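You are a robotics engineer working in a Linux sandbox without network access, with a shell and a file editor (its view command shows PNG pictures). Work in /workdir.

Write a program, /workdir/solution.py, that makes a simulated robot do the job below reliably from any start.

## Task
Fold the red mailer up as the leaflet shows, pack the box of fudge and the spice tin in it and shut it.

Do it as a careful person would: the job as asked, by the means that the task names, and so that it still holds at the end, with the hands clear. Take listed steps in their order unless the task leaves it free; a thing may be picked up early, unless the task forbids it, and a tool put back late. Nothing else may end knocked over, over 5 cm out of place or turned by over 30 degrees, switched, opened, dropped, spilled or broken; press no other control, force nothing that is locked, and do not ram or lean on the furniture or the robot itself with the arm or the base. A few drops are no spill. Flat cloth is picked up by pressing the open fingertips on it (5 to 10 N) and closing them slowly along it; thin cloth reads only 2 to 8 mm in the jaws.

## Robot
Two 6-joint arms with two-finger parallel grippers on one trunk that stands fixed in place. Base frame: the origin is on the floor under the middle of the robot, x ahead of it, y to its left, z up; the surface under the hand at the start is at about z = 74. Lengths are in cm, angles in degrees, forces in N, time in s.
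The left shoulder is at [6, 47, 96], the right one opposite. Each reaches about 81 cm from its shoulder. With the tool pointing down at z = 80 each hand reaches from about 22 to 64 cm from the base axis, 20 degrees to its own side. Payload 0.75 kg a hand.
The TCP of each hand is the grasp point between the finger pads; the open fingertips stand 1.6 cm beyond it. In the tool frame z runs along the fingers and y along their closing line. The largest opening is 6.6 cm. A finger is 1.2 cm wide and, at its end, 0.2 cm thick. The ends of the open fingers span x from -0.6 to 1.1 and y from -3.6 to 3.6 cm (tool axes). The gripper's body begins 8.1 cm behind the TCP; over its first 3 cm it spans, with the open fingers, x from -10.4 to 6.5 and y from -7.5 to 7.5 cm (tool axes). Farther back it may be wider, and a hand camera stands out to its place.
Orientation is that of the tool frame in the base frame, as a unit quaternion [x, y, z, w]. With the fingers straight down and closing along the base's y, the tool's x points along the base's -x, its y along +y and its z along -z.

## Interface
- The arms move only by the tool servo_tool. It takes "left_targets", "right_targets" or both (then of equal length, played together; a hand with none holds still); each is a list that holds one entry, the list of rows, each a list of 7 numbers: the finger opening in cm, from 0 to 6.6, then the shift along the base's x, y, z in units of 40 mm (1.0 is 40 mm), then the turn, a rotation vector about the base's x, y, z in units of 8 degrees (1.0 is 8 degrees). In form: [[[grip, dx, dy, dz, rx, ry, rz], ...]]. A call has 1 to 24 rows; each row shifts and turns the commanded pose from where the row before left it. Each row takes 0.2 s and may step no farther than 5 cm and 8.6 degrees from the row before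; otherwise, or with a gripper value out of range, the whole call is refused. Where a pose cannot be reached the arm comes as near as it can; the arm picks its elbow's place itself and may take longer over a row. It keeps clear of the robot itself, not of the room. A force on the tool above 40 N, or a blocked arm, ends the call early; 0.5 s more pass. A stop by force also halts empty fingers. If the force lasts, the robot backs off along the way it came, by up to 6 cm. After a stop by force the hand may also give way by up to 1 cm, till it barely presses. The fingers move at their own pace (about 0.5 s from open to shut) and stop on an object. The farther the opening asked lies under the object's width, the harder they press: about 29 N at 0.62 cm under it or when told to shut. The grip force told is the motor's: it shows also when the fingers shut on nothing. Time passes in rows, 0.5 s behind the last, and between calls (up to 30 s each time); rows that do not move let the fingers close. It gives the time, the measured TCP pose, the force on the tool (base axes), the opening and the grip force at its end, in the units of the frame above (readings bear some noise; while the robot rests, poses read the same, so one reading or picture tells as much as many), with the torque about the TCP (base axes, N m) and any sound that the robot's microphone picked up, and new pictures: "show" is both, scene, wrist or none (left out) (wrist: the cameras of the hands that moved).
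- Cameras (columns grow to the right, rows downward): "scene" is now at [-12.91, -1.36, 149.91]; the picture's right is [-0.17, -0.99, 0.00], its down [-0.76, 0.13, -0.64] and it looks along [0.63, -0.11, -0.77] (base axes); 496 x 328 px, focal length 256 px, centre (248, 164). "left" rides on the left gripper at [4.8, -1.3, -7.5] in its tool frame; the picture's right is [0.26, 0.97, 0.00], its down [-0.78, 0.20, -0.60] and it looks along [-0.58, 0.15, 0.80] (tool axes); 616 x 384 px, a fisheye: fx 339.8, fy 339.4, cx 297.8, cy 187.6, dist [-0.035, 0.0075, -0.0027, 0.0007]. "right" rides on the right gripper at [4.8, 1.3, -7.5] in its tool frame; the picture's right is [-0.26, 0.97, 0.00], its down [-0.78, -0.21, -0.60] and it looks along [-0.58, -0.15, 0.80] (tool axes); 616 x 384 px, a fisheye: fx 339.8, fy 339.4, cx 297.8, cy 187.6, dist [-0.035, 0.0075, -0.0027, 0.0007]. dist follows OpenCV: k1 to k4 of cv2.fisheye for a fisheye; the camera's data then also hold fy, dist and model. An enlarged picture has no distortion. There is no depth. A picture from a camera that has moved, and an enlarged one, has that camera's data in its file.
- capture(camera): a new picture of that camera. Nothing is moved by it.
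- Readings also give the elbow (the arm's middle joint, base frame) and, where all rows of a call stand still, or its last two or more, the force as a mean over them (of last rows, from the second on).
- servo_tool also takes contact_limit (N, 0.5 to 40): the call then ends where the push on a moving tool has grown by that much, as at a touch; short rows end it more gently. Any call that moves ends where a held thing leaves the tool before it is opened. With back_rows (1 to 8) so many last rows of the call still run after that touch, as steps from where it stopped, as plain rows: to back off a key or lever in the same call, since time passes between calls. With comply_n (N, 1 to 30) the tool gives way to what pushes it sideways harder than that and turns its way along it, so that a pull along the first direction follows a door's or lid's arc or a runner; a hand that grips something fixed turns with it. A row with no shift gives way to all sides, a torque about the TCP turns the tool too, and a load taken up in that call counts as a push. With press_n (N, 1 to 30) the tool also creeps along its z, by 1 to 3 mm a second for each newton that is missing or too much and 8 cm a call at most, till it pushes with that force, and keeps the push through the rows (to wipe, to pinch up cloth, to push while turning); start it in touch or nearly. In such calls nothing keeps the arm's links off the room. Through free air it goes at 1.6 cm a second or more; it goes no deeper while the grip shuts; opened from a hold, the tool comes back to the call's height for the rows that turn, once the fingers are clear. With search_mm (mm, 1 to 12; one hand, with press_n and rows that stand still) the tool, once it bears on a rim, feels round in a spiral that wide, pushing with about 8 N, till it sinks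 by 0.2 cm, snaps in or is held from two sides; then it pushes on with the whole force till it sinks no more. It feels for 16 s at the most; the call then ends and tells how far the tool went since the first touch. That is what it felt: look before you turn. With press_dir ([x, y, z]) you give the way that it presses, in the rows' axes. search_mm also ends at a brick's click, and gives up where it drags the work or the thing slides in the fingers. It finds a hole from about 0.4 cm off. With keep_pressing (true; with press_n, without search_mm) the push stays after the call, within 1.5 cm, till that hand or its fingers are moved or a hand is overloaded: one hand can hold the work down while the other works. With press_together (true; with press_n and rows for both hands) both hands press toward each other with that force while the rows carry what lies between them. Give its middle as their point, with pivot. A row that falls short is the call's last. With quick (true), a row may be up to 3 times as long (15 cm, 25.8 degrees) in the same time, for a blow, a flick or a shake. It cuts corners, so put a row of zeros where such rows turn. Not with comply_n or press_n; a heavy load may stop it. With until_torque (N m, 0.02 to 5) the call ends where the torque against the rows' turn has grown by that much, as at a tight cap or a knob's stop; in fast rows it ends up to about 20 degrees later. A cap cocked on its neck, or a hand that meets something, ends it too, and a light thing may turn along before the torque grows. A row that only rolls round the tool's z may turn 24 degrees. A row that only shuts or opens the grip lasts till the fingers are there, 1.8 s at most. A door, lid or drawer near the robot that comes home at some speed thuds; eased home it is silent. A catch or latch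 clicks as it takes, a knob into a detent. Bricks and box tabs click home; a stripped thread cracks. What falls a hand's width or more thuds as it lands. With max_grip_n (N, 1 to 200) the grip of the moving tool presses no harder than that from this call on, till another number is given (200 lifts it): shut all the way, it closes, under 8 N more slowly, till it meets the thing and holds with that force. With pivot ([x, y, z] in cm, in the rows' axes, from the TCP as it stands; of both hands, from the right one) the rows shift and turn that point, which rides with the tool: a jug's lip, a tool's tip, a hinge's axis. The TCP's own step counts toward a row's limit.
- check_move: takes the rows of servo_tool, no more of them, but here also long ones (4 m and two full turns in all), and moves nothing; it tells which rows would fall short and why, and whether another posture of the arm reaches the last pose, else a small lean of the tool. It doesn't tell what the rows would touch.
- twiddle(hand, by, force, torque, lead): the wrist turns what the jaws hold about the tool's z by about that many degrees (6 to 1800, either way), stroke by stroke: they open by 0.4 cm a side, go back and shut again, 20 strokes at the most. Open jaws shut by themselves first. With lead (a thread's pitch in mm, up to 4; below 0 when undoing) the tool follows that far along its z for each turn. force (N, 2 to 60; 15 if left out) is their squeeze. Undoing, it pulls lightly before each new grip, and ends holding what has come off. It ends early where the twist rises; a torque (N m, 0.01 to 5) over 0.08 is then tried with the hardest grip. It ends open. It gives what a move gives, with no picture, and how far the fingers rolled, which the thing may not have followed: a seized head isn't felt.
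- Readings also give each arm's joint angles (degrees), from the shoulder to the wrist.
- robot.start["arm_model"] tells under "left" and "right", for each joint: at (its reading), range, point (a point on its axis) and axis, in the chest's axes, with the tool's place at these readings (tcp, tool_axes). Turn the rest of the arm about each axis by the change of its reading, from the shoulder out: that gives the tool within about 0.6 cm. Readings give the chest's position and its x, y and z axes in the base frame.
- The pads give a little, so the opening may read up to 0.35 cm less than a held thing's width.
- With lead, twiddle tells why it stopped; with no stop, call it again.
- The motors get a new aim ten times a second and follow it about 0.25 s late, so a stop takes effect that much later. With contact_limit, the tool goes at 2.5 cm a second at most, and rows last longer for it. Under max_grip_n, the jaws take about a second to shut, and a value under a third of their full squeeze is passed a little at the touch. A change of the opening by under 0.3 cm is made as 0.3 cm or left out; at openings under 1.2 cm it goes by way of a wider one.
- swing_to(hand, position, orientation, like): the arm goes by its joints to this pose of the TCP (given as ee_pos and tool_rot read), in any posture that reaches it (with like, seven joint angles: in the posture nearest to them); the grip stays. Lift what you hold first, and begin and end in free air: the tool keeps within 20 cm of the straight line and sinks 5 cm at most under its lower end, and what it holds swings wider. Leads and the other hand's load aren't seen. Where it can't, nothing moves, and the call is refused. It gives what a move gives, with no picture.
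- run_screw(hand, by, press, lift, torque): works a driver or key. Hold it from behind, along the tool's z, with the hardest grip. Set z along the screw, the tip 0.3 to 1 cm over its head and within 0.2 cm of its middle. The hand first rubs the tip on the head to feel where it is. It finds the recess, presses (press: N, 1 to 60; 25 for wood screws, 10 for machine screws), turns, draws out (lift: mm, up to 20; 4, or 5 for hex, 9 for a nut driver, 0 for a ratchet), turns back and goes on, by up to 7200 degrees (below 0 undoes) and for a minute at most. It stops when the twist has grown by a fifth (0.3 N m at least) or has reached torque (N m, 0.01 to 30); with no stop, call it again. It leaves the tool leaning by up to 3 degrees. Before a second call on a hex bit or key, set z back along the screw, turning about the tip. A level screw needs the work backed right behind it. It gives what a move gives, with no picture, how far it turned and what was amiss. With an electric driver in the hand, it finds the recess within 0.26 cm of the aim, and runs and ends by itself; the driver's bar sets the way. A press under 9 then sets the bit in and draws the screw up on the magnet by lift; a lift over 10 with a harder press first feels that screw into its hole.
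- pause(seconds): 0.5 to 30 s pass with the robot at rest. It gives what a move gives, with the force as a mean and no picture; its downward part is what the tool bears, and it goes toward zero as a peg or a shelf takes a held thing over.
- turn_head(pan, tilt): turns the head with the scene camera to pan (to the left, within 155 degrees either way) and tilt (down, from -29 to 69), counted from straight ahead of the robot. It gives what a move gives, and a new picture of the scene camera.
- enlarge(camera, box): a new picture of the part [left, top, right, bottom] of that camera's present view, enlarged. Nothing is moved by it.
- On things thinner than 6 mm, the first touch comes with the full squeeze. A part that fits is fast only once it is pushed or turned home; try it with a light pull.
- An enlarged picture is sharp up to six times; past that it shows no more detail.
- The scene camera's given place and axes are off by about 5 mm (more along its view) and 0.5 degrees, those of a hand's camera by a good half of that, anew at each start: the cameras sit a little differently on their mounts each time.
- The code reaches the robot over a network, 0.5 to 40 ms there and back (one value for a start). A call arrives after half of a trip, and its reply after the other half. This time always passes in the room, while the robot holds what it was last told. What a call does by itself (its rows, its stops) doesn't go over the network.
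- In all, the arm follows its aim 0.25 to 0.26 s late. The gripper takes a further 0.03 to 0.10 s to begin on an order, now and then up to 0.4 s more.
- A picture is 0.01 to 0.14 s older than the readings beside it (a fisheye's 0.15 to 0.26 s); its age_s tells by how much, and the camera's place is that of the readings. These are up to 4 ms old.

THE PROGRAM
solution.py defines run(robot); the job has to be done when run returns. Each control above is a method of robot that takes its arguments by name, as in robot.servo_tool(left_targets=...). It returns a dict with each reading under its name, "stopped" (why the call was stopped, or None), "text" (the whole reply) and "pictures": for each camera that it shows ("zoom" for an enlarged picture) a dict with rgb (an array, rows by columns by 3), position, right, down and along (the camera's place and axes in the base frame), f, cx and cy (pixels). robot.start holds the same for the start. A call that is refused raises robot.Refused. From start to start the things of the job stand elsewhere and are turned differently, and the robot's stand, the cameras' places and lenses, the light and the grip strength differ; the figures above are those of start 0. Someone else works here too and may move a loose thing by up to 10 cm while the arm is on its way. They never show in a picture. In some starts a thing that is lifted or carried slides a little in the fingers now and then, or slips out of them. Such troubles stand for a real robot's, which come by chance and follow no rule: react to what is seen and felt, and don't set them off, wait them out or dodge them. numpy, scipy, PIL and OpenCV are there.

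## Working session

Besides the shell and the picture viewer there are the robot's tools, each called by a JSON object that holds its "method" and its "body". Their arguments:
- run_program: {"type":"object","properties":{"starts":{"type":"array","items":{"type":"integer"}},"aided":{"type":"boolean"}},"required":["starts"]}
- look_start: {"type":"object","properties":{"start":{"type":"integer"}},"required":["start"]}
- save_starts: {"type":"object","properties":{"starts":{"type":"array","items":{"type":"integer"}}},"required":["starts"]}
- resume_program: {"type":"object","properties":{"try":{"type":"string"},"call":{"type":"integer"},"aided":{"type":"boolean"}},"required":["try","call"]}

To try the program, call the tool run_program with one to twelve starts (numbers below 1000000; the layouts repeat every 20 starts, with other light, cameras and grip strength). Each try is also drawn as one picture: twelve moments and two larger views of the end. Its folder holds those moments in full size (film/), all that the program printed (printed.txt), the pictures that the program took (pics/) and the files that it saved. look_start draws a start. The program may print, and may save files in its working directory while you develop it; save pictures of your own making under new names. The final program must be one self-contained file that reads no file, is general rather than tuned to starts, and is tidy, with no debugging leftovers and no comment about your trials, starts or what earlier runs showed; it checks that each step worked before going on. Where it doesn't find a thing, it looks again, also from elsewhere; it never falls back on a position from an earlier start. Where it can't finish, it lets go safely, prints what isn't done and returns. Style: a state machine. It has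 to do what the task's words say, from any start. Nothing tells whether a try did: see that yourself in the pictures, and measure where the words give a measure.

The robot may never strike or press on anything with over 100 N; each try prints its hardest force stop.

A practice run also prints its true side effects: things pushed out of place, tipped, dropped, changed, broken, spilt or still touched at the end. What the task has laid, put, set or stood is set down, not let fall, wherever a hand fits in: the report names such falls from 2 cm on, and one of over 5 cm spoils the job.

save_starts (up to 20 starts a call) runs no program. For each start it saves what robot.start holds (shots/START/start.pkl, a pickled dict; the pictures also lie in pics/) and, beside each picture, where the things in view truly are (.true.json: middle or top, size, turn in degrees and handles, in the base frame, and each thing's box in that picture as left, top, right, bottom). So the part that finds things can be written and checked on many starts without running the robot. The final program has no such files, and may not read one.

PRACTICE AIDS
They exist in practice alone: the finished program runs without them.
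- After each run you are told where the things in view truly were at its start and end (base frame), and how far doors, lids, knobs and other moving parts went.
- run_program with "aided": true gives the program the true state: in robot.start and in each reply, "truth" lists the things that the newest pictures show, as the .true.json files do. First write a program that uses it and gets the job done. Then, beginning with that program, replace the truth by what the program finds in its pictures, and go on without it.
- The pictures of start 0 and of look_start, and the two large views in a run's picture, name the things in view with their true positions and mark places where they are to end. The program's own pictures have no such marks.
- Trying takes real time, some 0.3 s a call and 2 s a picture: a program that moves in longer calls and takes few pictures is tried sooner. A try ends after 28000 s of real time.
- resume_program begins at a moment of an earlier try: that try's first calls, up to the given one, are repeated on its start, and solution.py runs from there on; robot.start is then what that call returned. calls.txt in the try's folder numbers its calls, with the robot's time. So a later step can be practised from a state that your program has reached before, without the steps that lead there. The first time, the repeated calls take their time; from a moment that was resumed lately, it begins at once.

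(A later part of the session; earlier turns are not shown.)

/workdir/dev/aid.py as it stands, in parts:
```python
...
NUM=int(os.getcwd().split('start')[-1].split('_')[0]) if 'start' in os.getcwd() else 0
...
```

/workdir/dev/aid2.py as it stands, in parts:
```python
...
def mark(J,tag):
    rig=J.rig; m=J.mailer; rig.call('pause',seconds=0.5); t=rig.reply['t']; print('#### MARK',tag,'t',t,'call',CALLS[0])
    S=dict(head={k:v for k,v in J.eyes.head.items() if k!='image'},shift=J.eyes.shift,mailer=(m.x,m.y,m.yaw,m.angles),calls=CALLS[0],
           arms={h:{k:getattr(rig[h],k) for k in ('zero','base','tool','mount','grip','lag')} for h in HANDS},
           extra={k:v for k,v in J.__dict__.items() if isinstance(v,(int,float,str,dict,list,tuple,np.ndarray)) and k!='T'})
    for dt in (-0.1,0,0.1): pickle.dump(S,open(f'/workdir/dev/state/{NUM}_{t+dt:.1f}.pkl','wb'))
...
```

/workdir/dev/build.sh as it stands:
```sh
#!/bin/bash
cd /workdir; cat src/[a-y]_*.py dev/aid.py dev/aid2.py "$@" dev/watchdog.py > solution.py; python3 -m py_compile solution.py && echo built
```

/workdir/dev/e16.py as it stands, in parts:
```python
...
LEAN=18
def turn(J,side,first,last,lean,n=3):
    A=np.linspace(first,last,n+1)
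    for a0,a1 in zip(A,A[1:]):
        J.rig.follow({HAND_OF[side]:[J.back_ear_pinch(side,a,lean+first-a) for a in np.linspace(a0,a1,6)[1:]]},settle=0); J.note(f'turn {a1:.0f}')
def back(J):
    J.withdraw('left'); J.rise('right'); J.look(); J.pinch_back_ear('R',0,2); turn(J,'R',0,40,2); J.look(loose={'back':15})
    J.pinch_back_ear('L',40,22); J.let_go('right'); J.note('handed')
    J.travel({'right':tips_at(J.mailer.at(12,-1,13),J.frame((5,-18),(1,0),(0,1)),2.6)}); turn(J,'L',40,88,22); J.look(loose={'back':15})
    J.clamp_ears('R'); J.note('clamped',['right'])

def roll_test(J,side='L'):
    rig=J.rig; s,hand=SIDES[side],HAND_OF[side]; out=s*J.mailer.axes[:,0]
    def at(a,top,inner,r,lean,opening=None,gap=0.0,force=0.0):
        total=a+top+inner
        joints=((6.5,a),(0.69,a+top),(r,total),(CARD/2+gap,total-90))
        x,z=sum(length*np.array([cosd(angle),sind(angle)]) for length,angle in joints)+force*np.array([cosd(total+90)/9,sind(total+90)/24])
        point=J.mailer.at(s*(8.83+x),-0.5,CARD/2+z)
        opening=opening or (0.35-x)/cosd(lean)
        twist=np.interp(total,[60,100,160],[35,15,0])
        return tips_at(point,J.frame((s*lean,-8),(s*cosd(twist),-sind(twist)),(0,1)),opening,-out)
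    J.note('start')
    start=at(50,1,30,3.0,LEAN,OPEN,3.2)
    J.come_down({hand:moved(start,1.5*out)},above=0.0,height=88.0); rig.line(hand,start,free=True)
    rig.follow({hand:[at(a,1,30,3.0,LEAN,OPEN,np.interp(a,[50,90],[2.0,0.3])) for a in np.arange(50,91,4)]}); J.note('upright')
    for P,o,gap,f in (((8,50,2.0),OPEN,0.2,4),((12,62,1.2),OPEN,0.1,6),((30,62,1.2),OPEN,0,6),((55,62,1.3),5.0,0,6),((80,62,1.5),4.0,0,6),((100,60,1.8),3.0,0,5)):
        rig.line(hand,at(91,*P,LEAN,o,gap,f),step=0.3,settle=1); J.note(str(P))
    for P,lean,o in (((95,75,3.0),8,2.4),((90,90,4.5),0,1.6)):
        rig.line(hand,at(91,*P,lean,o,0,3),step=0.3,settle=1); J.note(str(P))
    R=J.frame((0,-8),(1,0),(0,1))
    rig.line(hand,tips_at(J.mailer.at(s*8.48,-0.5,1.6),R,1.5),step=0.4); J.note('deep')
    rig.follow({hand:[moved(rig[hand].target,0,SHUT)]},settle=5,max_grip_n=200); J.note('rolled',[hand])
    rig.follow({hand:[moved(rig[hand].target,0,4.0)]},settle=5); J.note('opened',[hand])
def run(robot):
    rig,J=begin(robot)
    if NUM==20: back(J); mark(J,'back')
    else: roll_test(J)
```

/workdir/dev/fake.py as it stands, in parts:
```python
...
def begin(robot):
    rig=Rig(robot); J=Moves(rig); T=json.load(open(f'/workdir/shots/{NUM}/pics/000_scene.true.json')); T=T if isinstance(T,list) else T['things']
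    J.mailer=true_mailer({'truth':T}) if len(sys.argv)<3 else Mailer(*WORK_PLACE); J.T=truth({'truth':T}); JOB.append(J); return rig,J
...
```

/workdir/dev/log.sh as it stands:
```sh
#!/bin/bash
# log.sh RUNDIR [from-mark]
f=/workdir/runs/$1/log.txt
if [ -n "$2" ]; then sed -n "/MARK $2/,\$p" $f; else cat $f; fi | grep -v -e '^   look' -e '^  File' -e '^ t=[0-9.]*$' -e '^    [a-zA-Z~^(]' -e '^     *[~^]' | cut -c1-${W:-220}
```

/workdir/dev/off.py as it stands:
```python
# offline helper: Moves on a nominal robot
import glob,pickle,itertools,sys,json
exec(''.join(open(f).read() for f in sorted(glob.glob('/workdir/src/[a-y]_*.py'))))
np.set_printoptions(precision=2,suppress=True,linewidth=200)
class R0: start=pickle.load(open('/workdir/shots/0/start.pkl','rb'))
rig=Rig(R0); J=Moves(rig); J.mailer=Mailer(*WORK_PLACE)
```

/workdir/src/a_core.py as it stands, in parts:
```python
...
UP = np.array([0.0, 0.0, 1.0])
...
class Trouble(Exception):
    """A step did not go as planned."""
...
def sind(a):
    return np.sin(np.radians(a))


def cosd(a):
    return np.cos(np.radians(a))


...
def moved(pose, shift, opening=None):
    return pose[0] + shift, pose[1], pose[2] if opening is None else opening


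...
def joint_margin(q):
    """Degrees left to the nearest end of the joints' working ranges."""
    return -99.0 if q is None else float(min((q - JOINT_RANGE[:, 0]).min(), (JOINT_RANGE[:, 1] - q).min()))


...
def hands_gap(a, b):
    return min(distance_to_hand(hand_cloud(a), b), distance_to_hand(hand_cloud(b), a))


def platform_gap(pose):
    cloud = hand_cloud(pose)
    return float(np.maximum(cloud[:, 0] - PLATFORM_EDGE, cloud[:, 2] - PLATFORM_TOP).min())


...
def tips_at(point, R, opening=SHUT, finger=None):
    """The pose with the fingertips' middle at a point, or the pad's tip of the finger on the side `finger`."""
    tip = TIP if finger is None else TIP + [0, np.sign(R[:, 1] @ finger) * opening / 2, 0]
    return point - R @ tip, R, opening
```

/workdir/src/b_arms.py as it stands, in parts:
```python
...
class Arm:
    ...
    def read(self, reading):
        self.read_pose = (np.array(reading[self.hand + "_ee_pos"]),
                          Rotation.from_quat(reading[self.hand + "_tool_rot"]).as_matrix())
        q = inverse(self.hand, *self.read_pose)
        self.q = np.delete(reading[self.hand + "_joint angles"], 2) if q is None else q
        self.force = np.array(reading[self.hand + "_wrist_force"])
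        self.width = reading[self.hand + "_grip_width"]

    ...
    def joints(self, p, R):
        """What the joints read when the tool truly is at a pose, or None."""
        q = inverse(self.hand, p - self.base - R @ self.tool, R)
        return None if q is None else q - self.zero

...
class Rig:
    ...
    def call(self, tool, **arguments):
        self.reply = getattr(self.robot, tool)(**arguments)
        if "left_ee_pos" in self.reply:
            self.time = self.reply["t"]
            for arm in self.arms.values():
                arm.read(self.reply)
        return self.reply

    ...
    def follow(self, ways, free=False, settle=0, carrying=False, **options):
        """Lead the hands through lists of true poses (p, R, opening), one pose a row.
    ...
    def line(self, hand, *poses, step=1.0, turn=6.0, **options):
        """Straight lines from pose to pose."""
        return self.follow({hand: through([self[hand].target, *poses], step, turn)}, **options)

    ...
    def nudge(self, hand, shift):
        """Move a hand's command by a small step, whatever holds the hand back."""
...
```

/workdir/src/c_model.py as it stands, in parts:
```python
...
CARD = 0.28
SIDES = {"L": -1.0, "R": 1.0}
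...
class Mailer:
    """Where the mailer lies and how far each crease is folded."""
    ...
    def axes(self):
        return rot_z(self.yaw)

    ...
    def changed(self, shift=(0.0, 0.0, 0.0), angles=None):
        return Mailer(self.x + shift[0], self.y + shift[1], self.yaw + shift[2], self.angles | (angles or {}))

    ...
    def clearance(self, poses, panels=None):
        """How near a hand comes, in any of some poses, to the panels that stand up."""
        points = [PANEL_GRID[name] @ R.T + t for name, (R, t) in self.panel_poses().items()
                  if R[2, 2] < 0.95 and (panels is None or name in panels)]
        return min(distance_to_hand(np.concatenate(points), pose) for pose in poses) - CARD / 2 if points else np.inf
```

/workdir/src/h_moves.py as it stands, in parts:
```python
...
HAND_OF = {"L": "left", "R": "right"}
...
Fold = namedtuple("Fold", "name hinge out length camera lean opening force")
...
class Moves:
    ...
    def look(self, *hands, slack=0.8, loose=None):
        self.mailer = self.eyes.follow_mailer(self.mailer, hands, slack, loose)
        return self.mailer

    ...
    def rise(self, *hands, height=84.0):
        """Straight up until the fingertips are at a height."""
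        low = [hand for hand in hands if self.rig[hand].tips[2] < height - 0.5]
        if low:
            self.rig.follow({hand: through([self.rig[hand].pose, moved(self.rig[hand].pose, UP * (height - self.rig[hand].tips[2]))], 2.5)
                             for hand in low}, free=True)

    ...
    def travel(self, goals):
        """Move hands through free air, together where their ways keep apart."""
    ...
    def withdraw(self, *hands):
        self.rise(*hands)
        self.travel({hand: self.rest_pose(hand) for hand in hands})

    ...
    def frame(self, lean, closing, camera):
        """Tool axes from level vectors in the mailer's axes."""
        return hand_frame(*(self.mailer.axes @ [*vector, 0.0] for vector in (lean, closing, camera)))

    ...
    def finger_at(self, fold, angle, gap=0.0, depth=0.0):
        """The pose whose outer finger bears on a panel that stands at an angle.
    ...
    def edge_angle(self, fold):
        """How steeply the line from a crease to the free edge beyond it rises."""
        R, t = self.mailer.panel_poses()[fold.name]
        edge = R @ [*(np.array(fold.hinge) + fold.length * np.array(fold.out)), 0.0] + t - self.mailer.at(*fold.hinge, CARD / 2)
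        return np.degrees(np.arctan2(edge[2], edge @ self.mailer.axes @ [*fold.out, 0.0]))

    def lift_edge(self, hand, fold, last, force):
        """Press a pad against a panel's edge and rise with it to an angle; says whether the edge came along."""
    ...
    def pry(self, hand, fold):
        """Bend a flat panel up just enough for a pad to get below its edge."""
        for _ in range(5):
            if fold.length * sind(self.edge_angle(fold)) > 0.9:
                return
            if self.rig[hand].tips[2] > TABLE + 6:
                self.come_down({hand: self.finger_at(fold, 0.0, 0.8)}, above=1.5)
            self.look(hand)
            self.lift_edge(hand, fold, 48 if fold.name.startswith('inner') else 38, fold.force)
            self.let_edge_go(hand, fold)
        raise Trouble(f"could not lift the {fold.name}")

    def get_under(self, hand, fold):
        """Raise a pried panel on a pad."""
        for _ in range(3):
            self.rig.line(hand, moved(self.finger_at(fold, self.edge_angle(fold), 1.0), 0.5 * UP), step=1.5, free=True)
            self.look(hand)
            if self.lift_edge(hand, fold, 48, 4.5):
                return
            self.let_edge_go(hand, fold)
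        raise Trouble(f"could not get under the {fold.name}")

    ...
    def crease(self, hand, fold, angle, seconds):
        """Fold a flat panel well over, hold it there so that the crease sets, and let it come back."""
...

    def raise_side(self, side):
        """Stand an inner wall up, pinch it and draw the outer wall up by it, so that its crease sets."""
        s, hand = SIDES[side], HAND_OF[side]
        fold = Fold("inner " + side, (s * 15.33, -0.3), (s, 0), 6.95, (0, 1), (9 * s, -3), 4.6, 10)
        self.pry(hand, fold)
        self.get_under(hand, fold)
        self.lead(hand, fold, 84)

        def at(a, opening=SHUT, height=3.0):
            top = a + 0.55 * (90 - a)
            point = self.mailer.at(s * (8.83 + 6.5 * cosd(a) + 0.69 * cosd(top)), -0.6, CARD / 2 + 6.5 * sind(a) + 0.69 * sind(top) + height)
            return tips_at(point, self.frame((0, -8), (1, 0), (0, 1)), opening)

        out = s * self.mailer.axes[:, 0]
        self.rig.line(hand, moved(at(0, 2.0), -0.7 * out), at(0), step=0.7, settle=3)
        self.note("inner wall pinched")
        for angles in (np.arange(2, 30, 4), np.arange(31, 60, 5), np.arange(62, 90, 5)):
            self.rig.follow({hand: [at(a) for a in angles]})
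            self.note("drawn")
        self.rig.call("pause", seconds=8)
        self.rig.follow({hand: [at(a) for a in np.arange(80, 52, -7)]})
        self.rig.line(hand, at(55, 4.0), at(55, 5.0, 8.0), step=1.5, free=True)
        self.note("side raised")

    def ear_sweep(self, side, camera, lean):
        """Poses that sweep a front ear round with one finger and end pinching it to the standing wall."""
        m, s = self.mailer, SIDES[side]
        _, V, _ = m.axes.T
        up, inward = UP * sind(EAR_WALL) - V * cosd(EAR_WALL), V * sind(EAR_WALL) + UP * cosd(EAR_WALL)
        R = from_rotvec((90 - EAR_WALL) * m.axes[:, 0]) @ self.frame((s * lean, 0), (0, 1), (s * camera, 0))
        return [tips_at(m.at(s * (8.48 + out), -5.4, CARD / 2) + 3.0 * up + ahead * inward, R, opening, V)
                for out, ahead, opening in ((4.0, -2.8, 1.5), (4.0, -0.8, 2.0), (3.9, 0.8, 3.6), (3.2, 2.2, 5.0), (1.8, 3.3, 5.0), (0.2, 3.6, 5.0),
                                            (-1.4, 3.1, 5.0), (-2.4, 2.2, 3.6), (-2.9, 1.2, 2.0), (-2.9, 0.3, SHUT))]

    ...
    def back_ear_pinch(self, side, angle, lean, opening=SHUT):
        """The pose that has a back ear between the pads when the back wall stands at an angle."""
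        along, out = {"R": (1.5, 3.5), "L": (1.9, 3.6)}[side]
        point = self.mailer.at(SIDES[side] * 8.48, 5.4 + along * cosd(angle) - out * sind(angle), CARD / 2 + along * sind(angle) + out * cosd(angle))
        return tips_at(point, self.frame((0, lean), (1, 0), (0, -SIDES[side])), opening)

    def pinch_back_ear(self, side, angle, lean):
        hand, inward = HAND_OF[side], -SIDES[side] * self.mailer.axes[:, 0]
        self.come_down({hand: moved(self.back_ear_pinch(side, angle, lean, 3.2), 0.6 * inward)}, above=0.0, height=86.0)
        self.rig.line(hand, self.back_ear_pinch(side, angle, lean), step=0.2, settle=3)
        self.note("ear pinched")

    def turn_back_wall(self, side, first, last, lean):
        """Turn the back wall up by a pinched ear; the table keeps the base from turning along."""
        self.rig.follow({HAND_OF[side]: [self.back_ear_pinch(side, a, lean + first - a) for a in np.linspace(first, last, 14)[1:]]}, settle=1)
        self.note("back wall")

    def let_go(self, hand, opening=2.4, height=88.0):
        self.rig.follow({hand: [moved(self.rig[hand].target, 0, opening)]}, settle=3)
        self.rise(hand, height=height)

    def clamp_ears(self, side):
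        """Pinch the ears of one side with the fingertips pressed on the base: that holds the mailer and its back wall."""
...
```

```bash
cd /workdir && python3 - <<'E'
s=open('src/h_moves.py').read()
a=s.index('    def raise_side'); b=s.index('    def ear_sweep')
s=s[:a]+'''    def side_point(self, side, outer, top, inner, reach, gap=0.0):
        """A point on the outside of a side's inner wall, `reach` from its crease."""
        total = outer + top + inner
        links = ((6.5, outer), (0.69, outer + top), (reach, total), (CARD / 2 + gap, total - 90))
        out, height = sum(length * np.array([cosd(angle), sind(angle)]) for length, angle in links)
        return self.mailer.at(SIDES[side] * (8.83 + out), -0.5, CARD / 2 + height)

    def side_push(self, side, outer, top, inner, depth, gap=0.0):
        """The pose whose outer finger bears on a side's edge, or on its face once that is steep enough."""
        s, total = SIDES[side], outer + top + inner
        lean = np.interp(outer, [0, 60], [9, 16])
        R = self.frame((s * lean, np.interp(outer, [0, 50], [-3, -9])), (1, 0), (0, 1))
        out = s * self.mailer.axes[:, 0]
        if total < 90 - lean:
            point = self.side_point(side, outer, top, inner, 6.26) + depth * R[:, 2] + gap * out
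        else:
            point = self.side_point(side, outer, top, inner, 6.26 - depth, gap)
        return tips_at(point, R, np.interp(total, [175, 200], [4.6, 1.5]), out)

    def raise_side(self, side):
        """Bend a side up against the ears and fold the strip at its top over, so that both creases set."""
        s, hand = SIDES[side], HAND_OF[side]
        fold = Fold("inner " + side, (s * 15.33, -0.5), (s, 0), 6.95, (0, 1), (9 * s, -3), 4.6, 10)
        self.pry(hand, fold)
        self.rig.line(hand, moved(self.finger_at(fold, self.edge_angle(fold), 1.0), 0.5 * UP), step=1.5, free=True)
        self.look(hand)
        rest = self.mailer.angles[fold.name]
        self.rig.line(hand, self.side_push(side, 0, 0, rest, 0.9, 0.6), step=0.5, free=True)
        self.rig.line(hand, self.side_push(side, 0, 0, rest + 4, 1.2, -0.5), self.side_push(side, 3, 6, 34, 1.6), step=0.25)
        self.note("edge touched")
        for outer in (np.arange(6, 30, 3), np.arange(30, 60, 3), np.arange(60, 91, 3)):
            self.rig.follow({hand: [self.side_push(side, a, 8, 34, np.interp(a, [5, 45, 90], [1.6, 2.0, 3.4])) for a in outer]})
            self.note("raised")
        for tops in (np.arange(12, 45, 6), np.arange(48, 75, 6), np.arange(78, 103, 6)):
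            self.rig.follow({hand: [self.side_push(side, 92, top, 36, np.interp(top, [12, 100], [3.4, 2.4])) for top in tops]})
            self.note("top")
        self.rig.call("pause", seconds=10)
        self.note("held", [hand])
        self.rig.follow({hand: [self.side_push(side, *angles, 2.4, gap) for *angles, gap in
                                ((88, 88, 32, 0), (82, 76, 28, 0), (76, 66, 26, 0), (70, 58, 24, 0), (62, 52, 22, 0), (54, 46, 20, 0), (48, 42, 18, 0.8))]}, free=True)
        self.rise(hand, height=90.0)
        self.note("side raised")

'''+s[b:]
s=s.replace("48 if fold.name.startswith('inner') else 38","40")
open('src/h_moves.py','w').write(s)
s=open('dev/e16.py').read()
s=s[:s.index('def roll_test')]+'''
def run(robot):
    rig,J=begin(robot)
    if NUM==20: back(J); mark(J,'back')
    J.let_go('left'); J.note('released'); J.look(); J.raise_side('L'); J.look(); mark(J,'side L')
'''
open('dev/e16.py','w').write(s)
E
cat > /tmp/t.py <<'E'
exec(open('/workdir/dev/off.py').read())
for M in ((33.5,4.2,-87),(32.5,5,-90),(35,5,-90)):
  J.mailer=Mailer(*M,{'back':87,'front':84})
  for side in 'LR':
    s=SIDES[side];h=HAND_OF[side]
    C=tips_at(J.mailer.at(-s*8.48,1.5,0.5),J.frame((0,-18),(1,0),(0,1)))
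    P=[J.side_push(side,*a) for a in ((0,0,15,.9),(30,8,34,2),(60,8,34,2.5),(90,8,34,3.4),(92,45,36,3),(92,75,36,2.7),(92,102,36,2.4))]
    print(M,side,[round(joint_margin(rig[h].joints(*p[:2]))) for p in P],[round(platform_gap(p),1) for p in P],[round(hands_gap(p,C),1) for p in P],[round(J.mailer.clearance([p],['lid','flap','wing L','wing R','front']),1) for p in P])
E
python3 /tmp/t.py
```

```text
(33.5, 4.2, -87) L [14, 23, 24, 26, 25, 20, 16] [2.1, 6.9, 8.5, 7.9, 6.0, 3.5, 1.9] [14.7, 12.0, 7.6, 2.8, 0.6, 3.2, 2.7] [4.8, 3.5, 3.0, 2.0, 1.8, 1.6, 1.5]
(33.5, 4.2, -87) R [23, 30, 31, 35, 31, 29, 26] [4.2, 6.9, 8.5, 7.9, 6.0, 3.5, 2.6] [14.7, 12.0, 7.6, 2.8, 0.6, 3.2, 2.7] [4.8, 3.5, 3.0, 2.0, 1.8, 1.6, 1.5]
(32.5, 5, -90) L [13, 23, 24, 25, 24, 19, 15] [2.2, 6.9, 8.5, 7.9, 6.0, 3.5, 1.6] [14.7, 12.0, 7.6, 2.8, 0.6, 3.2, 2.7] [4.8, 3.5, 3.0, 2.0, 1.8, 1.6, 1.5]
(32.5, 5, -90) R [21, 29, 31, 35, 30, 30, 26] [2.2, 6.9, 8.5, 7.9, 6.0, 3.5, 1.6] [14.7, 12.0, 7.6, 2.8, 0.6, 3.2, 2.7] [4.8, 3.5, 3.0, 2.0, 1.8, 1.6, 1.5]
(35, 5, -90) L [11, 22, 25, 27, 26, 21, 17] [4.6, 6.9, 8.5, 7.9, 6.0, 3.9, 3.7] [14.7, 12.0, 7.6, 2.8, 0.6, 3.2, 2.7] [4.8, 3.5, 3.0, 2.0, 1.8, 1.6, 1.5]
(35, 5, -90) R [23, 31, 32, 33, 28, 28, 27] [4.6, 6.9, 8.5, 7.9, 6.0, 3.9, 3.7] [14.7, 12.0, 7.6, 2.8, 0.6, 3.2, 2.7] [4.8, 3.5, 3.0, 2.0, 1.8, 1.6, 1.5]
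```

```bash
cd /workdir && sed -i 's/np.interp(total, \[175, 200\], \[4.6, 1.5\])/np.interp(total, [100, 160, 174], [4.6, 3.8, 1.2])/' src/h_moves.py && sed -i 's/(92,45,36,3),/(92,20,36,3.3),(92,32,36,3.2),(92,45,36,3),/' /tmp/t.py && python3 /tmp/t.py | head -2; dev/build.sh dev/e16.py
```

```text
(33.5, 4.2, -87) L [14, 23, 24, 26, 26, 25, 23, 20, 16] [2.1, 6.9, 8.5, 7.9, 7.3, 6.7, 5.6, 3.5, 1.9] [14.7, 12.0, 7.6, 3.2, 2.4, 2.0, 3.7, 3.5, 2.7] [4.8, 3.5, 3.0, 2.0, 1.9, 1.8, 1.8, 1.6, 1.5]
(33.5, 4.2, -87) R [23, 30, 31, 34, 34, 33, 32, 29, 26] [4.2, 6.9, 8.5, 7.9, 7.3, 6.7, 5.6, 3.5, 2.6] [14.7, 12.0, 7.6, 3.2, 2.4, 2.0, 3.7, 3.5, 2.7] [4.8, 3.5, 3.0, 2.0, 1.9, 1.8, 1.8, 1.6, 1.5]
built
```

{"method": "resume_program", "body": {"try": "028_start20", "call": 273, "aided": true}}

```text
start 20: the program ran to its end; ended at 442 s after 73 calls; force stops 1, the hardest at 40 N; side effects: gift mailer is still touched; gift mailer right back ear is still touched; picture: runs/032_start20/film.png
truly, at the start (base frame, cm): red mailer middle [37.1, 13.8, 74.1], turned -60.0 degrees; box of fudge middle [46.4, -17.6, 74.9], turned 20.0 degrees; red mailer inside top [37.4, 14.0, 74.3], turned -60.0 degrees; spice tin middle [61.3, -19.2, 74.9], turned -130.0 degrees; red mailer front wall middle [29.6, 9.5, 74.1], turned to 0.0 degrees (shut 90.0, open 0.0); red mailer left front ear middle [24.3, 19.0, 74.1], turned to -0.0 degrees (shut 90.0, open 0.0); red mailer left outer wall middle [31.0, 24.3, 74.1], turned to -0.0 degrees (shut 90.0, open 0.0); red mailer left wall top middle [29.3, 27.4, 74.1], turned to 0.0 degrees (shut 90.0, open 0.0); red mailer back wall middle [44.6, 18.1, 74.1], turned to -0.0 degrees (shut 90.0, open 0.0);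 red mailer left back ear middle [39.0, 27.4, 74.1], turned to 0.0 degrees (shut 90.0, open 0.0); red mailer left inner wall middle [27.5, 30.4, 74.1], turned to 0.0 degrees (shut 90.0, open 0.0); red mailer right front ear middle [35.1, 0.1, 74.1], turned to -0.0 degrees (shut 90.0, open 0.0); red mailer right outer wall middle [43.1, 3.3, 74.1], turned to -0.0 degrees (shut 90.0, open 0.0); red mailer right back ear middle [49.9, 8.6, 74.1], turned to 0.0 degrees (shut 90.0, open 0.0); red mailer right wall top middle [44.9, 0.2, 74.1], turned to 0.0 degrees (shut 90.0, open 0.0); red mailer lid middle [51.9, 22.3, 74.1], turned to -0.0 degrees (shut 90.0, open 0.0)
truly, at the end (base frame, cm): red mailer middle [32.1, 4.7, 74.1], turned -88.0 degrees; box of fudge middle [46.4, -17.6, 74.9], turned 20.0 degrees; red mailer inside top [32.5, 4.7, 74.3], turned -88.0 degrees; spice tin middle [61.3, -19.2, 74.9], turned -130.0 degrees; red mailer left inner wall middle [31.3, 23.9, 74.6], turned to 9.0 degrees (shut 90.0, open 0.0); red mailer right back ear middle [36.3, -3.5, 77.7], turned to 92.3 degrees (shut 90.0, open 0.0); red mailer right outer wall middle [32.6, -7.4, 74.2], turned to 0.0 degrees (shut 90.0, open 0.0); red mailer right front ear middle [29.2, -3.9, 77.5], turned to 90.9 degrees (shut 90.0, open 0.0); red mailer left wall top middle [31.5, 20.4, 74.2], turned to -0.6 degrees (shut 90.0, open 0.0); red mailer right wall top middle [32.8, -11.0, 74.2], turned to -0.0 degrees (shut 90.0, open 0.0); red mailer left outer wall middle [31.6, 16.8, 74.2], turned to 0.1 degrees (shut 90.0, open 0.0); red mailer back wall middle [38.3, 5.0, 77.3], turned to 76.2 degrees (shut 90.0, open 0.0); red mailer front wall middle [26.4, 4.5, 77.4], turned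 to 85.0 degrees (shut 90.0, open 0.0); red mailer right inner wall middle [32.9, -14.5, 74.2], turned to 0.0 degrees (shut 90.0, open 0.0); red mailer right lid wing middle [40.7, -5.0, 85.6], turned to 0.0 degrees (shut 90.0, open 0.0); red mailer left back ear middle [35.6, 13.3, 77.7], turned to 90.8 degrees (shut 90.0, open 0.0)
truly, parts that move: red mailer front wall turns from 90 (shut) to 0 (open) degrees: 0 at the start, 0 to 85 on the way, 85 at the end; red mailer left front ear turns from 90 (shut) to 0 (open) degrees: -0 at the start, -0 to 102.9 on the way, 101.8 at the end; red mailer left outer wall turns from 90 (shut) to 0 (open) degrees: -0 at the start, -0 to 2 on the way, 0.1 at the end; red mailer left wall top turns from 90 (shut) to 0 (open) degrees: 0 at the start, -0.6 to 13.7 on the way, -0.6 at the end; red mailer back wall turns from 90 (shut) to 0 (open) degrees: -0 at the start, -0 to 76.7 on the way, 76.2 at the end; red mailer left back ear turns from 90 (shut) to 0 (open) degrees: 0 at the start, 0 to 99.9 on the way, 90.8 at the end; red mailer left inner wall turns from 90 (shut) to 0 (open) degrees: 0 at the start, 0 to 28.9 on the way, 9 at the end; red mailer right front ear turns from 90 (shut) to 0 (open) degrees: -0 at the start, -0 to 103.3 on the way, 90.9 at the end
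```

```bash
cd /workdir; W=300 dev/log.sh 032_start20 | grep -v "^      risen"
```

```text
ear pinched t=368.7 | l (30.63 31.90 19.62) e(-0.19 0.21 -0.02) F(2 -1 -2) g3.20 | r (40.54 -4.10 2.87) e(-0.18 -0.14 -0.78) F(4 6 -0) g0.20 || M=(33.3, 4.8, 74.2, -88.0, 0) | back ear L 99.9 | back ear R 90.5 | front 84.6 | front ear L 101.7 | front ear R 103.3
turn 13 t=370.4 | r (39.84 -4.02 3.38) e(-0.04 -0.05 -0.52) F(3 5 0) g0.20 || M=(33.2, 4.9, 74.3, -88.0, 1) | back 11.8
turn 27 t=372.2 | r (39.06 -4.05 3.52) e(0.06 -0.07 -0.42) F(3 3 -1) g0.20 || M=(32.9, 4.9, 74.3, -88.0, 2) | back 21.1
turn 40 t=373.9 | r (38.22 -4.02 3.60) e(0.08 -0.02 -0.18) F(2 1 2) g0.20 || M=(32.7, 4.9, 74.4, -88.0, 2) | back 33.3
ear pinched t=387.8 | l (37.36 12.95 3.75) e(-0.09 0.02 -0.37) F(4 -4 -1) g0.20 | r (38.05 -4.27 3.31) e(-0.09 -0.25 -0.47) F(-0 0 3) g0.20 || M=(32.6, 4.7, 74.2, -89.0, 1) | back 34.2 | back ear L 90.1
handed t=391.0 | r (38.14 -4.23 13.32) e(0.00 0.00 0.00) F(-1 -0 -2) g2.41 || M=(32.6, 4.8, 74.3, -89.0, 1)
turn 56 t=399.3 | l (36.49 12.96 3.69) e(0.10 0.05 -0.04) F(4 -3 0) g0.20 | r (32.06 -7.43 13.21) e(-0.02 -0.01 0.02) F(2 3 -1) g2.69 || M=(32.6, 4.8, 74.3, -88.0, 2) | back 48.9
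turn 72 t=401.0 | l (35.50 12.94 2.95) e(0.02 0.03 -0.11) F(3 -3 1) g0.20 || M=(32.4, 4.8, 74.2, -88.0, 1) | back 65.8
turn 88 t=402.7 | l (35.13 12.66 2.48) e(0.34 -0.22 0.31) F(2 -2 8) g0.20 || M=(32.3, 4.7, 74.2, -89.0, 0) | back 76.7 | back ear L 90.7 | front ear L 102.8
straddling t=408.1 | r (34.32 -4.37 1.02) e(0.00 0.00 0.00) F(0 1 1) g1.16 || M=(32.1, 4.7, 74.2, -89.0, 0) | front ear R 97.2
clamped t=413.1 | r (34.41 -4.03 0.60) e(0.00 0.00 0.00) F(-7 -7 20) g0.20 || M=(32.1, 4.7, 74.1, -89.0, 0) | back 76.0 | back ear R 92.2 | front ear R 90.9
#### MARK back t 414.2 call 317
released t=417.4 | l (35.07 12.69 13.81) e(0.00 0.00 0.00) F(-0 0 -3) g2.41 || M=(32.1, 4.8, 74.1, -89.0, 0) | front ear L 101.8
lifted t=434.9 | l (31.56 22.50 4.92) e(0.00 0.00 0.00) F(-4 8 3) g4.79 | r (34.57 -4.06 0.58) e(0.15 -0.02 -0.02) F(-4 -4 17) g0.20 || M=(32.1, 4.7, 74.1, -88.0, 0) | inner L 28.9 | top L 13.7
let go t=436.6 | l (31.59 25.89 5.36) e(0.00 0.00 0.00) F(2 -2 -2) g4.62 || M=(32.1, 4.7, 74.2, -88.0, 0) | inner L 9.0 | top L -0.6
   [servo_tool t=442.0 rows=20] l tips=[31.62 24.19 74.89] F=[ 0.8  0.4 -1.4] g=5.03 
      >> stopped in row 8 (left hand): the force on the tool passed its limit at 40 N (the readings are from after the stop); the commanded pose is now the measured one
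Traceback (most recent call last):
<run_path>.Trouble: stopped in row 8 (left hand): the force on the tool passed its limit at 40 N (the readings are from after the stop); the commanded pose is now the measured one
```

```bash
cd /workdir && grep "look.*back" runs/032_start20/log.txt | cut -c1-200; python3 - <<'E'
s=open('src/h_moves.py').read()
a=s.index("        self.rig.line(hand, moved(self.finger_at(fold, self.edge_angle(fold), 1.0), 0.5 * UP), step=1.5, free=True)\n        self.look(hand)\n        rest =")
b=s.index("        for outer in (np.arange(6, 30, 3)")
s=s[:a]+"        self.get_under(hand, fold, 40)\n"+s[b:]
s=s.replace("def get_under(self, hand, fold):","def get_under(self, hand, fold, angle=48):").replace("if self.lift_edge(hand, fold, 48, 4.5):","if self.lift_edge(hand, fold, angle, 4.5):")
s=s.replace("self.side_push(side, a, 8, 34, np.interp(a, [5, 45, 90], [1.6, 2.0, 3.4])) for a in outer]","self.side_push(side, a, 10, np.interp(a, [30, 70], [38, 33]), np.interp(a, [3, 45, 90], [1.0, 2.0, 3.4])) for a in outer]")
s=s.replace("(np.arange(6, 30, 3), np.arange(30, 60, 3)","(np.arange(3, 30, 3), np.arange(30, 60, 3)")
a=s.index("    def let_go")
s=s[:a]+'''    def true_back_wall(self, side, angle):
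        """Push the pinched ear down until the wall is seen to stand at an angle."""
        hand = HAND_OF[side]
        for _ in range(5):
            lack = angle - self.look(loose={"back": 10}).angles["back"]
            if abs(lack) < 1.3:
                return
            self.rig.nudge(hand, np.clip(0.09 * lack, -0.3, 0.6) * (-UP - 0.4 * self.mailer.axes[:, 1]))
            self.note("trued")
        raise Trouble("could not set the back wall upright")

'''+s[a:]
open('src/h_moves.py','w').write(s)
s=open('dev/e16.py').read()
s=s.replace("turn(J,'L',40,88,22); J.look(loose={'back':15})","turn(J,'L',40,88,22); J.true_back_wall('L',88.5)")
open('dev/e16.py','w').write(s)
E
dev/build.sh dev/e16.py
```

```text
   look () -> 33.04 4.39 -89.1 moved -0.65 -0.02 -0.2 n=[188] {'back': 39.0} true [32.7, 4.9, 74.4] -88.0
   look () -> 32.62 4.12 -89.4 moved -0.42 -0.27 -0.3 n=[178] {'back': 76.6} true [32.2, 4.7, 74.2] -89.0
built
```

{"method": "resume_program", "body": {"try": "028_start20", "call": 273, "aided": true}}

```text
start 20: the program ran to its end; ended at 408 s after 48 calls; force stops 0; side effects: gift mailer left back ear is still touched; gift mailer left front ear is still touched; picture: runs/033_start20/film.png
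truly, at the start (base frame, cm): red mailer middle [37.1, 13.8, 74.1], turned -60.0 degrees; box of fudge middle [46.4, -17.6, 74.9], turned 20.0 degrees; red mailer inside top [37.4, 14.0, 74.3], turned -60.0 degrees; spice tin middle [61.3, -19.2, 74.9], turned -130.0 degrees; red mailer front wall middle [29.6, 9.5, 74.1], turned to 0.0 degrees (shut 90.0, open 0.0); red mailer left front ear middle [24.3, 19.0, 74.1], turned to -0.0 degrees (shut 90.0, open 0.0); red mailer left outer wall middle [31.0, 24.3, 74.1], turned to -0.0 degrees (shut 90.0, open 0.0); red mailer left wall top middle [29.3, 27.4, 74.1], turned to 0.0 degrees (shut 90.0, open 0.0); red mailer back wall middle [44.6, 18.1, 74.1], turned to -0.0 degrees (shut 90.0, open 0.0); red mailer left back ear middle [39.0, 27.4, 74.1], turned to 0.0 degrees (shut 90.0, open 0.0); red mailer left inner wall middle [27.5, 30.4, 74.1], turned to 0.0 degrees (shut 90.0, open 0.0); red mailer right front ear middle [35.1, 0.1, 74.1], turned to -0.0 degrees (shut 90.0, open 0.0); red mailer right outer wall middle [43.1, 3.3, 74.1], turned to -0.0 degrees (shut 90.0, open 0.0); red mailer right back ear middle [49.9, 8.6, 74.1], turned to 0.0 degrees (shut 90.0, open 0.0); red mailer right wall top middle [44.9, 0.2, 74.1], turned to 0.0 degrees (shut 90.0, open 0.0); red mailer lid middle [51.9, 22.3, 74.1], turned to -0.0 degrees (shut 90.0, open 0.0)
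truly, at the end (base frame, cm): red mailer middle [32.2, 4.7, 74.1], turned -92.0 degrees; box of fudge middle [46.4, -17.6, 74.9], turned 20.0 degrees; red mailer inside top [32.5, 4.7, 74.3], turned -92.0 degrees; spice tin middle [61.3, -19.2, 74.9], turned -130.0 degrees; red mailer left back ear middle [36.1, 12.7, 77.7], turned to 99.7 degrees (shut 90.0, open 0.0); red mailer left front ear middle [29.1, 12.5, 77.4], turned to 110.3 degrees (shut 90.0, open 0.0); red mailer left outer wall middle [32.6, 16.8, 74.2], turned to 0.0 degrees (shut 90.0, open 0.0); red mailer left wall top middle [32.7, 20.4, 74.2], turned to -0.0 degrees (shut 90.0, open 0.0); red mailer right lid wing middle [39.5, -5.7, 85.7], turned to 0.0 degrees (shut 90.0, open 0.0); red mailer back wall middle [38.2, 4.5, 77.4], turned to 78.5 degrees (shut 90.0, open 0.0); red mailer left lid wing middle [40.2, 14.5, 85.7], turned to 0.1 degrees (shut 90.0, open 0.0); red mailer front wall middle [26.6, 4.9, 77.4], turned to 86.6 degrees (shut 90.0, open 0.0); red mailer left inner wall middle [32.8, 23.9, 74.2], turned to 0.0 degrees (shut 90.0, open 0.0); red mailer right back ear middle [35.5, -3.9, 77.7], turned to 90.2 degrees (shut 90.0, open 0.0); red mailer right front ear middle [28.6, -3.1, 77.4], turned to 103.3 degrees (shut 90.0, open 0.0); red mailer lid middle [39.9, 4.4, 85.7], turned to 0.0 degrees (shut 90.0, open 0.0)
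truly, parts that move: red mailer front wall turns from 90 (shut) to 0 (open) degrees: 0 at the start, 0 to 86.6 on the way, 86.6 at the end; red mailer left front ear turns from 90 (shut) to 0 (open) degrees: -0 at the start, -0 to 110.3 on the way, 110.3 at the end; red mailer left outer wall turns from 90 (shut) to 0 (open) degrees: -0 at the start, -0 to -0 on the way, 0 at the end; red mailer left wall top turns from 90 (shut) to 0 (open) degrees: 0 at the start, 0 to 0 on the way, -0 at the end; red mailer back wall turns from 90 (shut) to 0 (open) degrees: -0 at the start, -0 to 78.8 on the way, 78.5 at the end; red mailer left back ear turns from 90 (shut) to 0 (open) degrees: 0 at the start, 0 to 99.9 on the way, 99.7 at the end; red mailer left inner wall turns from 90 (shut) to 0 (open) degrees: 0 at the start, 0 to 0 on the way, 0 at the end; red mailer right front ear turns from 90 (shut) to 0 (open) degrees: -0 at the start, -0 to 103.3 on the way, 103.3 at the end
```

```bash
cd /workdir; W=300 dev/log.sh 033_start20 | grep -v "^      risen" | tail -n +8; grep "look.*back" runs/033_start20/log.txt | cut -c1-200
```

```text
turn 72 t=401.2 | l (36.05 12.94 3.15) e(0.38 -0.16 0.08) F(3 -2 -0) g0.20 || M=(32.6, 4.9, 74.2, -90.0, 1) | back 64.6
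turn 88 t=402.9 | l (35.39 12.72 2.60) e(0.41 -0.36 0.42) F(2 -0 8) g0.20 || M=(32.4, 4.9, 74.2, -90.0, 1) | back 78.8 | front ear L 102.8
trued t=403.9 | l (35.48 12.64 2.54) e(0.00 0.00 0.00) F(3 -1 13) g0.20 || M=(32.4, 4.8, 74.2, -90.0, 0) | back 77.6 | back ear L 91.9 | front ear L 103.4
trued t=404.9 | l (35.51 12.40 2.56) e(0.00 0.00 0.00) F(1 1 20) g0.20 || M=(32.3, 4.8, 74.1, -91.0, 0) | back ear L 94.2 | front 85.4 | front ear L 105.4
trued t=405.9 | l (35.50 12.24 2.54) e(0.00 0.00 0.00) F(1 3 25) g0.24 || M=(32.2, 4.7, 74.1, -92.0, 0) | back ear L 95.5 | front ear L 106.7
trued t=406.9 | l (35.49 12.11 2.54) e(0.00 0.00 0.00) F(-0 4 30) g0.27 | r (32.19 -7.43 13.29) e(-0.00 -0.07 0.15) F(2 2 -1) g2.69 | back ear L 97.8 | front 86.2 | front ear L 108.5
trued t=407.9 | l (35.51 11.96 2.53) e(0.00 0.00 0.00) F(-1 7 36) g0.31 | back 78.5 | back ear L 99.7 | front ear L 110.3
Traceback (most recent call last):
<run_path>.Trouble: could not set the back wall upright
   look () -> 33.17 4.60 -89.5 moved -0.54 0.17 -0.5 n=[226] {'back': 35.9} true [32.8, 5.2, 74.2] -89.0
   look () -> 32.80 4.27 -90.6 moved -0.37 -0.33 -1.1 n=[176] {'back': 78.6} true [32.4, 4.8, 74.2] -90.0
   look () -> 32.75 4.24 -91.0 moved -0.06 -0.04 -0.4 n=[177] {'back': 77.2} true [32.4, 4.8, 74.2] -90.0
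   look () -> 32.63 4.19 -91.8 moved -0.11 -0.05 -0.8 n=[175] {'back': 77.2} true [32.3, 4.8, 74.1] -91.0
   look () -> 32.54 4.14 -92.4 moved -0.09 -0.05 -0.6 n=[167] {'back': 77.4} true [32.2, 4.7, 74.1] -92.0
   look () -> 32.53 4.14 -92.5 moved -0.02 0.00 -0.1 n=[170] {'back': 77.7} true [32.2, 4.7, 74.1] -92.0
```

```bash
cd /workdir && cat > /tmp/t.py <<'E'
exec(open('/workdir/dev/off.py').read())
def P(side,a,b,ang,lean):
    return tips_at(J.mailer.at(SIDES[side]*8.48,5.4+a*cosd(ang)-b*sind(ang),CARD/2+a*sind(ang)+b*cosd(ang)),J.frame((0,lean),(1,0),(0,-SIDES[side])),0.28)
for cx in (33,35):
  J.mailer=Mailer(cx,5,-90,{'front':84,'front ear L':101,'front ear R':101})
  for a,b,l0,end in ((1.5,3.5,2,40),(1.5,3.5,6,42),(1.8,3.3,8,42)):
    R=[P('R',a,b,t,l0-t) for t in (0,20,end)]
    print(cx,'R',a,b,l0,end,[round(joint_margin(rig['right'].joints(*p[:2]))) for p in R],round(joint_margin(rig['right'].joints(*moved(R[0],8*UP)[:2]))),round(J.mailer.clearance(R[-1:],['front','front ear R']),2))
  for a,b,l0,first in ((1.9,3.6,22,40),(2.7,3.4,26,42),(3.0,3.2,26,42),(3.0,3.2,24,42),(3.2,3.0,26,42)):
    L=[P('L',a,b,t,l0+first-t) for t in (first,70,89)]
    print(cx,'L',a,b,l0,first,[round(joint_margin(rig['left'].joints(*p[:2]))) for p in L],round(joint_margin(rig['left'].joints(*moved(L[0],8*UP)[:2]))),round(platform_gap(L[-1]),1),round(J.mailer.clearance(L[-1:],['front','front ear L']),2),round(J.mailer.changed(angles={'back':89}).clearance(L[-1:],['lid','wing L']),2))
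E
python3 /tmp/t.py
```

```text
33 R 1.5 3.5 2 40 [13, 23, 24] 19 0.05
33 R 1.5 3.5 6 42 [11, 22, 25] 16 0.31
33 R 1.8 3.3 8 42 [8, 21, 25] 13 0.89
33 L 1.9 3.6 22 40 [21, 34, 24] 26 0.7 -0.77 1.98
33 L 2.7 3.4 26 42 [18, 34, 25] 24 1.8 -0.03 0.7
33 L 3.0 3.2 26 42 [17, 34, 26] 24 2.1 0.27 0.49
33 L 3.0 3.2 24 42 [18, 35, 25] 25 1.7 0.16 0.86
33 L 3.2 3.0 26 42 [17, 34, 26] 23 2.3 0.53 0.37
35 R 1.5 3.5 2 40 [10, 21, 23] 15 0.05
35 R 1.5 3.5 6 42 [7, 20, 23] 11 0.31
35 R 1.8 3.3 8 42 [4, 19, 23] 7 0.89
35 L 1.9 3.6 22 40 [18, 33, 23] 24 2.1 -0.77 1.98
35 L 2.7 3.4 26 42 [14, 32, 26] 21 3.3 -0.03 0.7
35 L 3.0 3.2 26 42 [14, 32, 26] 20 3.6 0.27 0.49
35 L 3.0 3.2 24 42 [15, 33, 25] 21 3.1 0.16 0.86
35 L 3.2 3.0 26 42 [13, 32, 26] 19 3.8 0.53 0.37
```

```bash
cd /workdir && python3 - <<'E'
s=open('src/h_moves.py').read()
s=s.replace('{"R": (1.5, 3.5), "L": (1.9, 3.6)}','{"R": (1.7, 3.4), "L": (3.2, 3.1)}')
a=s.index("    def turn_back_wall"); b=s.index("    def true_back_wall")
s=s[:a]+'''    def turn_back_wall(self, side, angles, leans):
        """Turn the back wall up by a pinched ear; the table keeps the base from turning along."""
        self.rig.follow({HAND_OF[side]: [self.back_ear_pinch(side, *step) for step in np.linspace(*zip(angles, leans), 16)[1:]]}, settle=1)
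        self.mailer.angles["back"] = angles[1] - 4
        self.note("back wall")
        return self.look(loose={"back": 12}).angles["back"]

'''+s[b:]
open('src/h_moves.py','w').write(s)
s=open('dev/e16.py').read()
a=s.index("def turn("); b=s.index("def run(")
s=s[:a]+'''def back(J):
    J.withdraw('left'); J.rise('right'); J.look(); J.pinch_back_ear('R',0,4); a=J.turn_back_wall('R',(0,39),(4,-35))
    J.pinch_back_ear('L',a,27); J.let_go('right'); J.note('handed')
    J.travel({'right':tips_at(J.mailer.at(12,-1,13),J.frame((5,-18),(1,0),(0,1)),2.6)}); J.turn_back_wall('L',(a,88),(27,-23)); J.true_back_wall('L',88.5)
    J.clamp_ears('R'); J.note('clamped',['right'])
'''+s[b:]
open('dev/e16.py','w').write(s)
E
dev/build.sh dev/e16.py
```

```text
built
```

{"method": "resume_program", "body": {"try": "028_start20", "call": 273, "aided": true}}

```text
start 20: the program ran to its end; ended at 406 s after 41 calls; force stops 0; side effects: gift mailer left back ear is still touched; picture: runs/034_start20/film.png
truly, at the start (base frame, cm): red mailer middle [37.1, 13.8, 74.1], turned -60.0 degrees; box of fudge middle [46.4, -17.6, 74.9], turned 20.0 degrees; red mailer inside top [37.4, 14.0, 74.3], turned -60.0 degrees; spice tin middle [61.3, -19.2, 74.9], turned -130.0 degrees; red mailer front wall middle [29.6, 9.5, 74.1], turned to 0.0 degrees (shut 90.0, open 0.0); red mailer left front ear middle [24.3, 19.0, 74.1], turned to -0.0 degrees (shut 90.0, open 0.0); red mailer left outer wall middle [31.0, 24.3, 74.1], turned to -0.0 degrees (shut 90.0, open 0.0); red mailer left wall top middle [29.3, 27.4, 74.1], turned to 0.0 degrees (shut 90.0, open 0.0); red mailer back wall middle [44.6, 18.1, 74.1], turned to -0.0 degrees (shut 90.0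, open 0.0); red mailer left back ear middle [39.0, 27.4, 74.1], turned to 0.0 degrees (shut 90.0, open 0.0); red mailer left inner wall middle [27.5, 30.4, 74.1], turned to 0.0 degrees (shut 90.0, open 0.0); red mailer right front ear middle [35.1, 0.1, 74.1], turned to -0.0 degrees (shut 90.0, open 0.0); red mailer right outer wall middle [43.1, 3.3, 74.1], turned to -0.0 degrees (shut 90.0, open 0.0); red mailer right back ear middle [49.9, 8.6, 74.1], turned to 0.0 degrees (shut 90.0, open 0.0); red mailer right wall top middle [44.9, 0.2, 74.1], turned to 0.0 degrees (shut 90.0, open 0.0); red mailer lid middle [51.9, 22.3, 74.1], turned to -0.0 degrees (shut 90.0, open 0.0)
truly, at the end (base frame, cm): red mailer middle [32.5, 4.8, 74.2], turned -90.0 degrees; box of fudge middle [46.4, -17.6, 74.9], turned 20.0 degrees; red mailer inside top [32.9, 4.8, 74.3], turned -90.0 degrees; spice tin middle [61.3, -19.2, 74.9], turned -130.0 degrees; red mailer left back ear middle [35.7, 13.1, 77.4], turned to 93.9 degrees (shut 90.0, open 0.0); red mailer left front ear middle [29.1, 12.8, 77.5], turned to 101.6 degrees (shut 90.0, open 0.0); red mailer left outer wall middle [32.5, 16.9, 74.2], turned to 0.1 degrees (shut 90.0, open 0.0); red mailer right lid wing middle [38.7, -5.3, 85.9], turned to 0.0 degrees (shut 90.0, open 0.0); red mailer left lid wing middle [38.8, 14.9, 85.9], turned to 0.1 degrees (shut 90.0, open 0.0); red mailer left wall top middle [32.5, 20.5, 74.2], turned to -0.0 degrees (shut 90.0, open 0.0); red mailer back wall middle [38.1, 4.8, 77.4], turned to 85.7 degrees (shut 90.0, open 0.0); red mailer front wall middle [26.7, 4.8, 77.4], turned to 84.5 degrees (shut 90.0, open 0.0); red mailer lid middle [38.7, 4.8, 85.9], turned to -0.0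 degrees (shut 90.0, open 0.0); red mailer left inner wall middle [32.5, 24.0, 74.2], turned to 0.0 degrees (shut 90.0, open 0.0); red mailer right front ear middle [29.0, -3.1, 77.5], turned to 103.3 degrees (shut 90.0, open 0.0); red mailer right back ear middle [35.7, -3.7, 77.4], turned to 90.6 degrees (shut 90.0, open 0.0)
truly, parts that move: red mailer front wall turns from 90 (shut) to 0 (open) degrees: 0 at the start, 0 to 84.6 on the way, 84.5 at the end; red mailer left front ear turns from 90 (shut) to 0 (open) degrees: -0 at the start, -0 to 101.8 on the way, 101.6 at the end; red mailer left outer wall turns from 90 (shut) to 0 (open) degrees: -0 at the start, -0 to 0.1 on the way, 0.1 at the end; red mailer left wall top turns from 90 (shut) to 0 (open) degrees: 0 at the start, 0 to 0 on the way, -0 at the end; red mailer back wall turns from 90 (shut) to 0 (open) degrees: -0 at the start, -0 to 85.7 on the way, 85.7 at the end; red mailer left back ear turns from 90 (shut) to 0 (open) degrees: 0 at the start, 0 to 99.9 on the way, 93.9 at the end; red mailer left inner wall turns from 90 (shut) to 0 (open) degrees: 0 at the start, 0 to 0 on the way, 0 at the end; red mailer right front ear turns from 90 (shut) to 0 (open) degrees: -0 at the start, -0 to 103.3 on the way, 103.3 at the end
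```

```bash
cd /workdir; W=300 dev/log.sh 034_start20 | grep -v "^      risen"
```

```text
ear pinched t=368.5 | l (30.63 31.87 19.61) e(-0.16 0.19 -0.00) F(2 -1 -1) g3.20 | r (40.88 -3.74 3.27) e(-0.07 0.19 -0.27) F(3 6 0) g0.20 || M=(33.4, 5.2, 74.2, -88.0, 0) | back ear L 99.8 | back ear R 90.0 | front 84.6 | front ear L 101.6 | front ear R 103.3
back wall t=372.6 | r (38.65 -3.91 3.66) e(0.22 0.06 -0.19) F(1 0 5) g0.20 || M=(33.2, 5.1, 74.1, -89.0, 0) | back 34.8
ear pinched t=386.8 | l (39.73 13.26 4.07) e(0.03 0.16 -0.44) F(5 -3 0) g0.20 || M=(33.2, 5.0, 74.2, -89.0, 0) | back 34.0 | back ear L 90.7 | back ear R 90.7
handed t=390.0 | r (38.66 -3.94 13.31) e(0.00 0.00 0.00) F(1 0 -1) g2.41
back wall t=400.6 | l (36.20 13.09 3.72) e(0.30 0.05 0.27) F(4 -3 1) g0.20 | r (32.58 -7.47 13.10) e(-0.03 -0.04 0.03) F(2 3 -1) g2.69 || M=(32.9, 5.0, 74.1, -88.0, 0) | back 83.8 | back ear L 89.8
trued t=401.6 | l (36.06 12.92 3.68) e(0.00 0.00 0.00) F(1 -0 6) g0.20 || M=(32.7, 4.9, 74.1, -89.0, 0) | back ear L 90.5
trued t=402.6
trued t=403.6 | l (35.96 12.66 3.73) e(0.00 0.00 0.00) F(0 0 9) g0.20 || M=(32.5, 4.8, 74.2, -90.0, 0) | back 84.5 | back ear L 91.8
trued t=404.6 | back ear L 93.1
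trued t=405.6 | l (35.92 12.55 3.66) e(0.00 0.00 0.00) F(-4 5 20) g0.24 | back 85.7 | back ear L 93.9
Traceback (most recent call last):
<run_path>.Trouble: could not set the back wall upright
```

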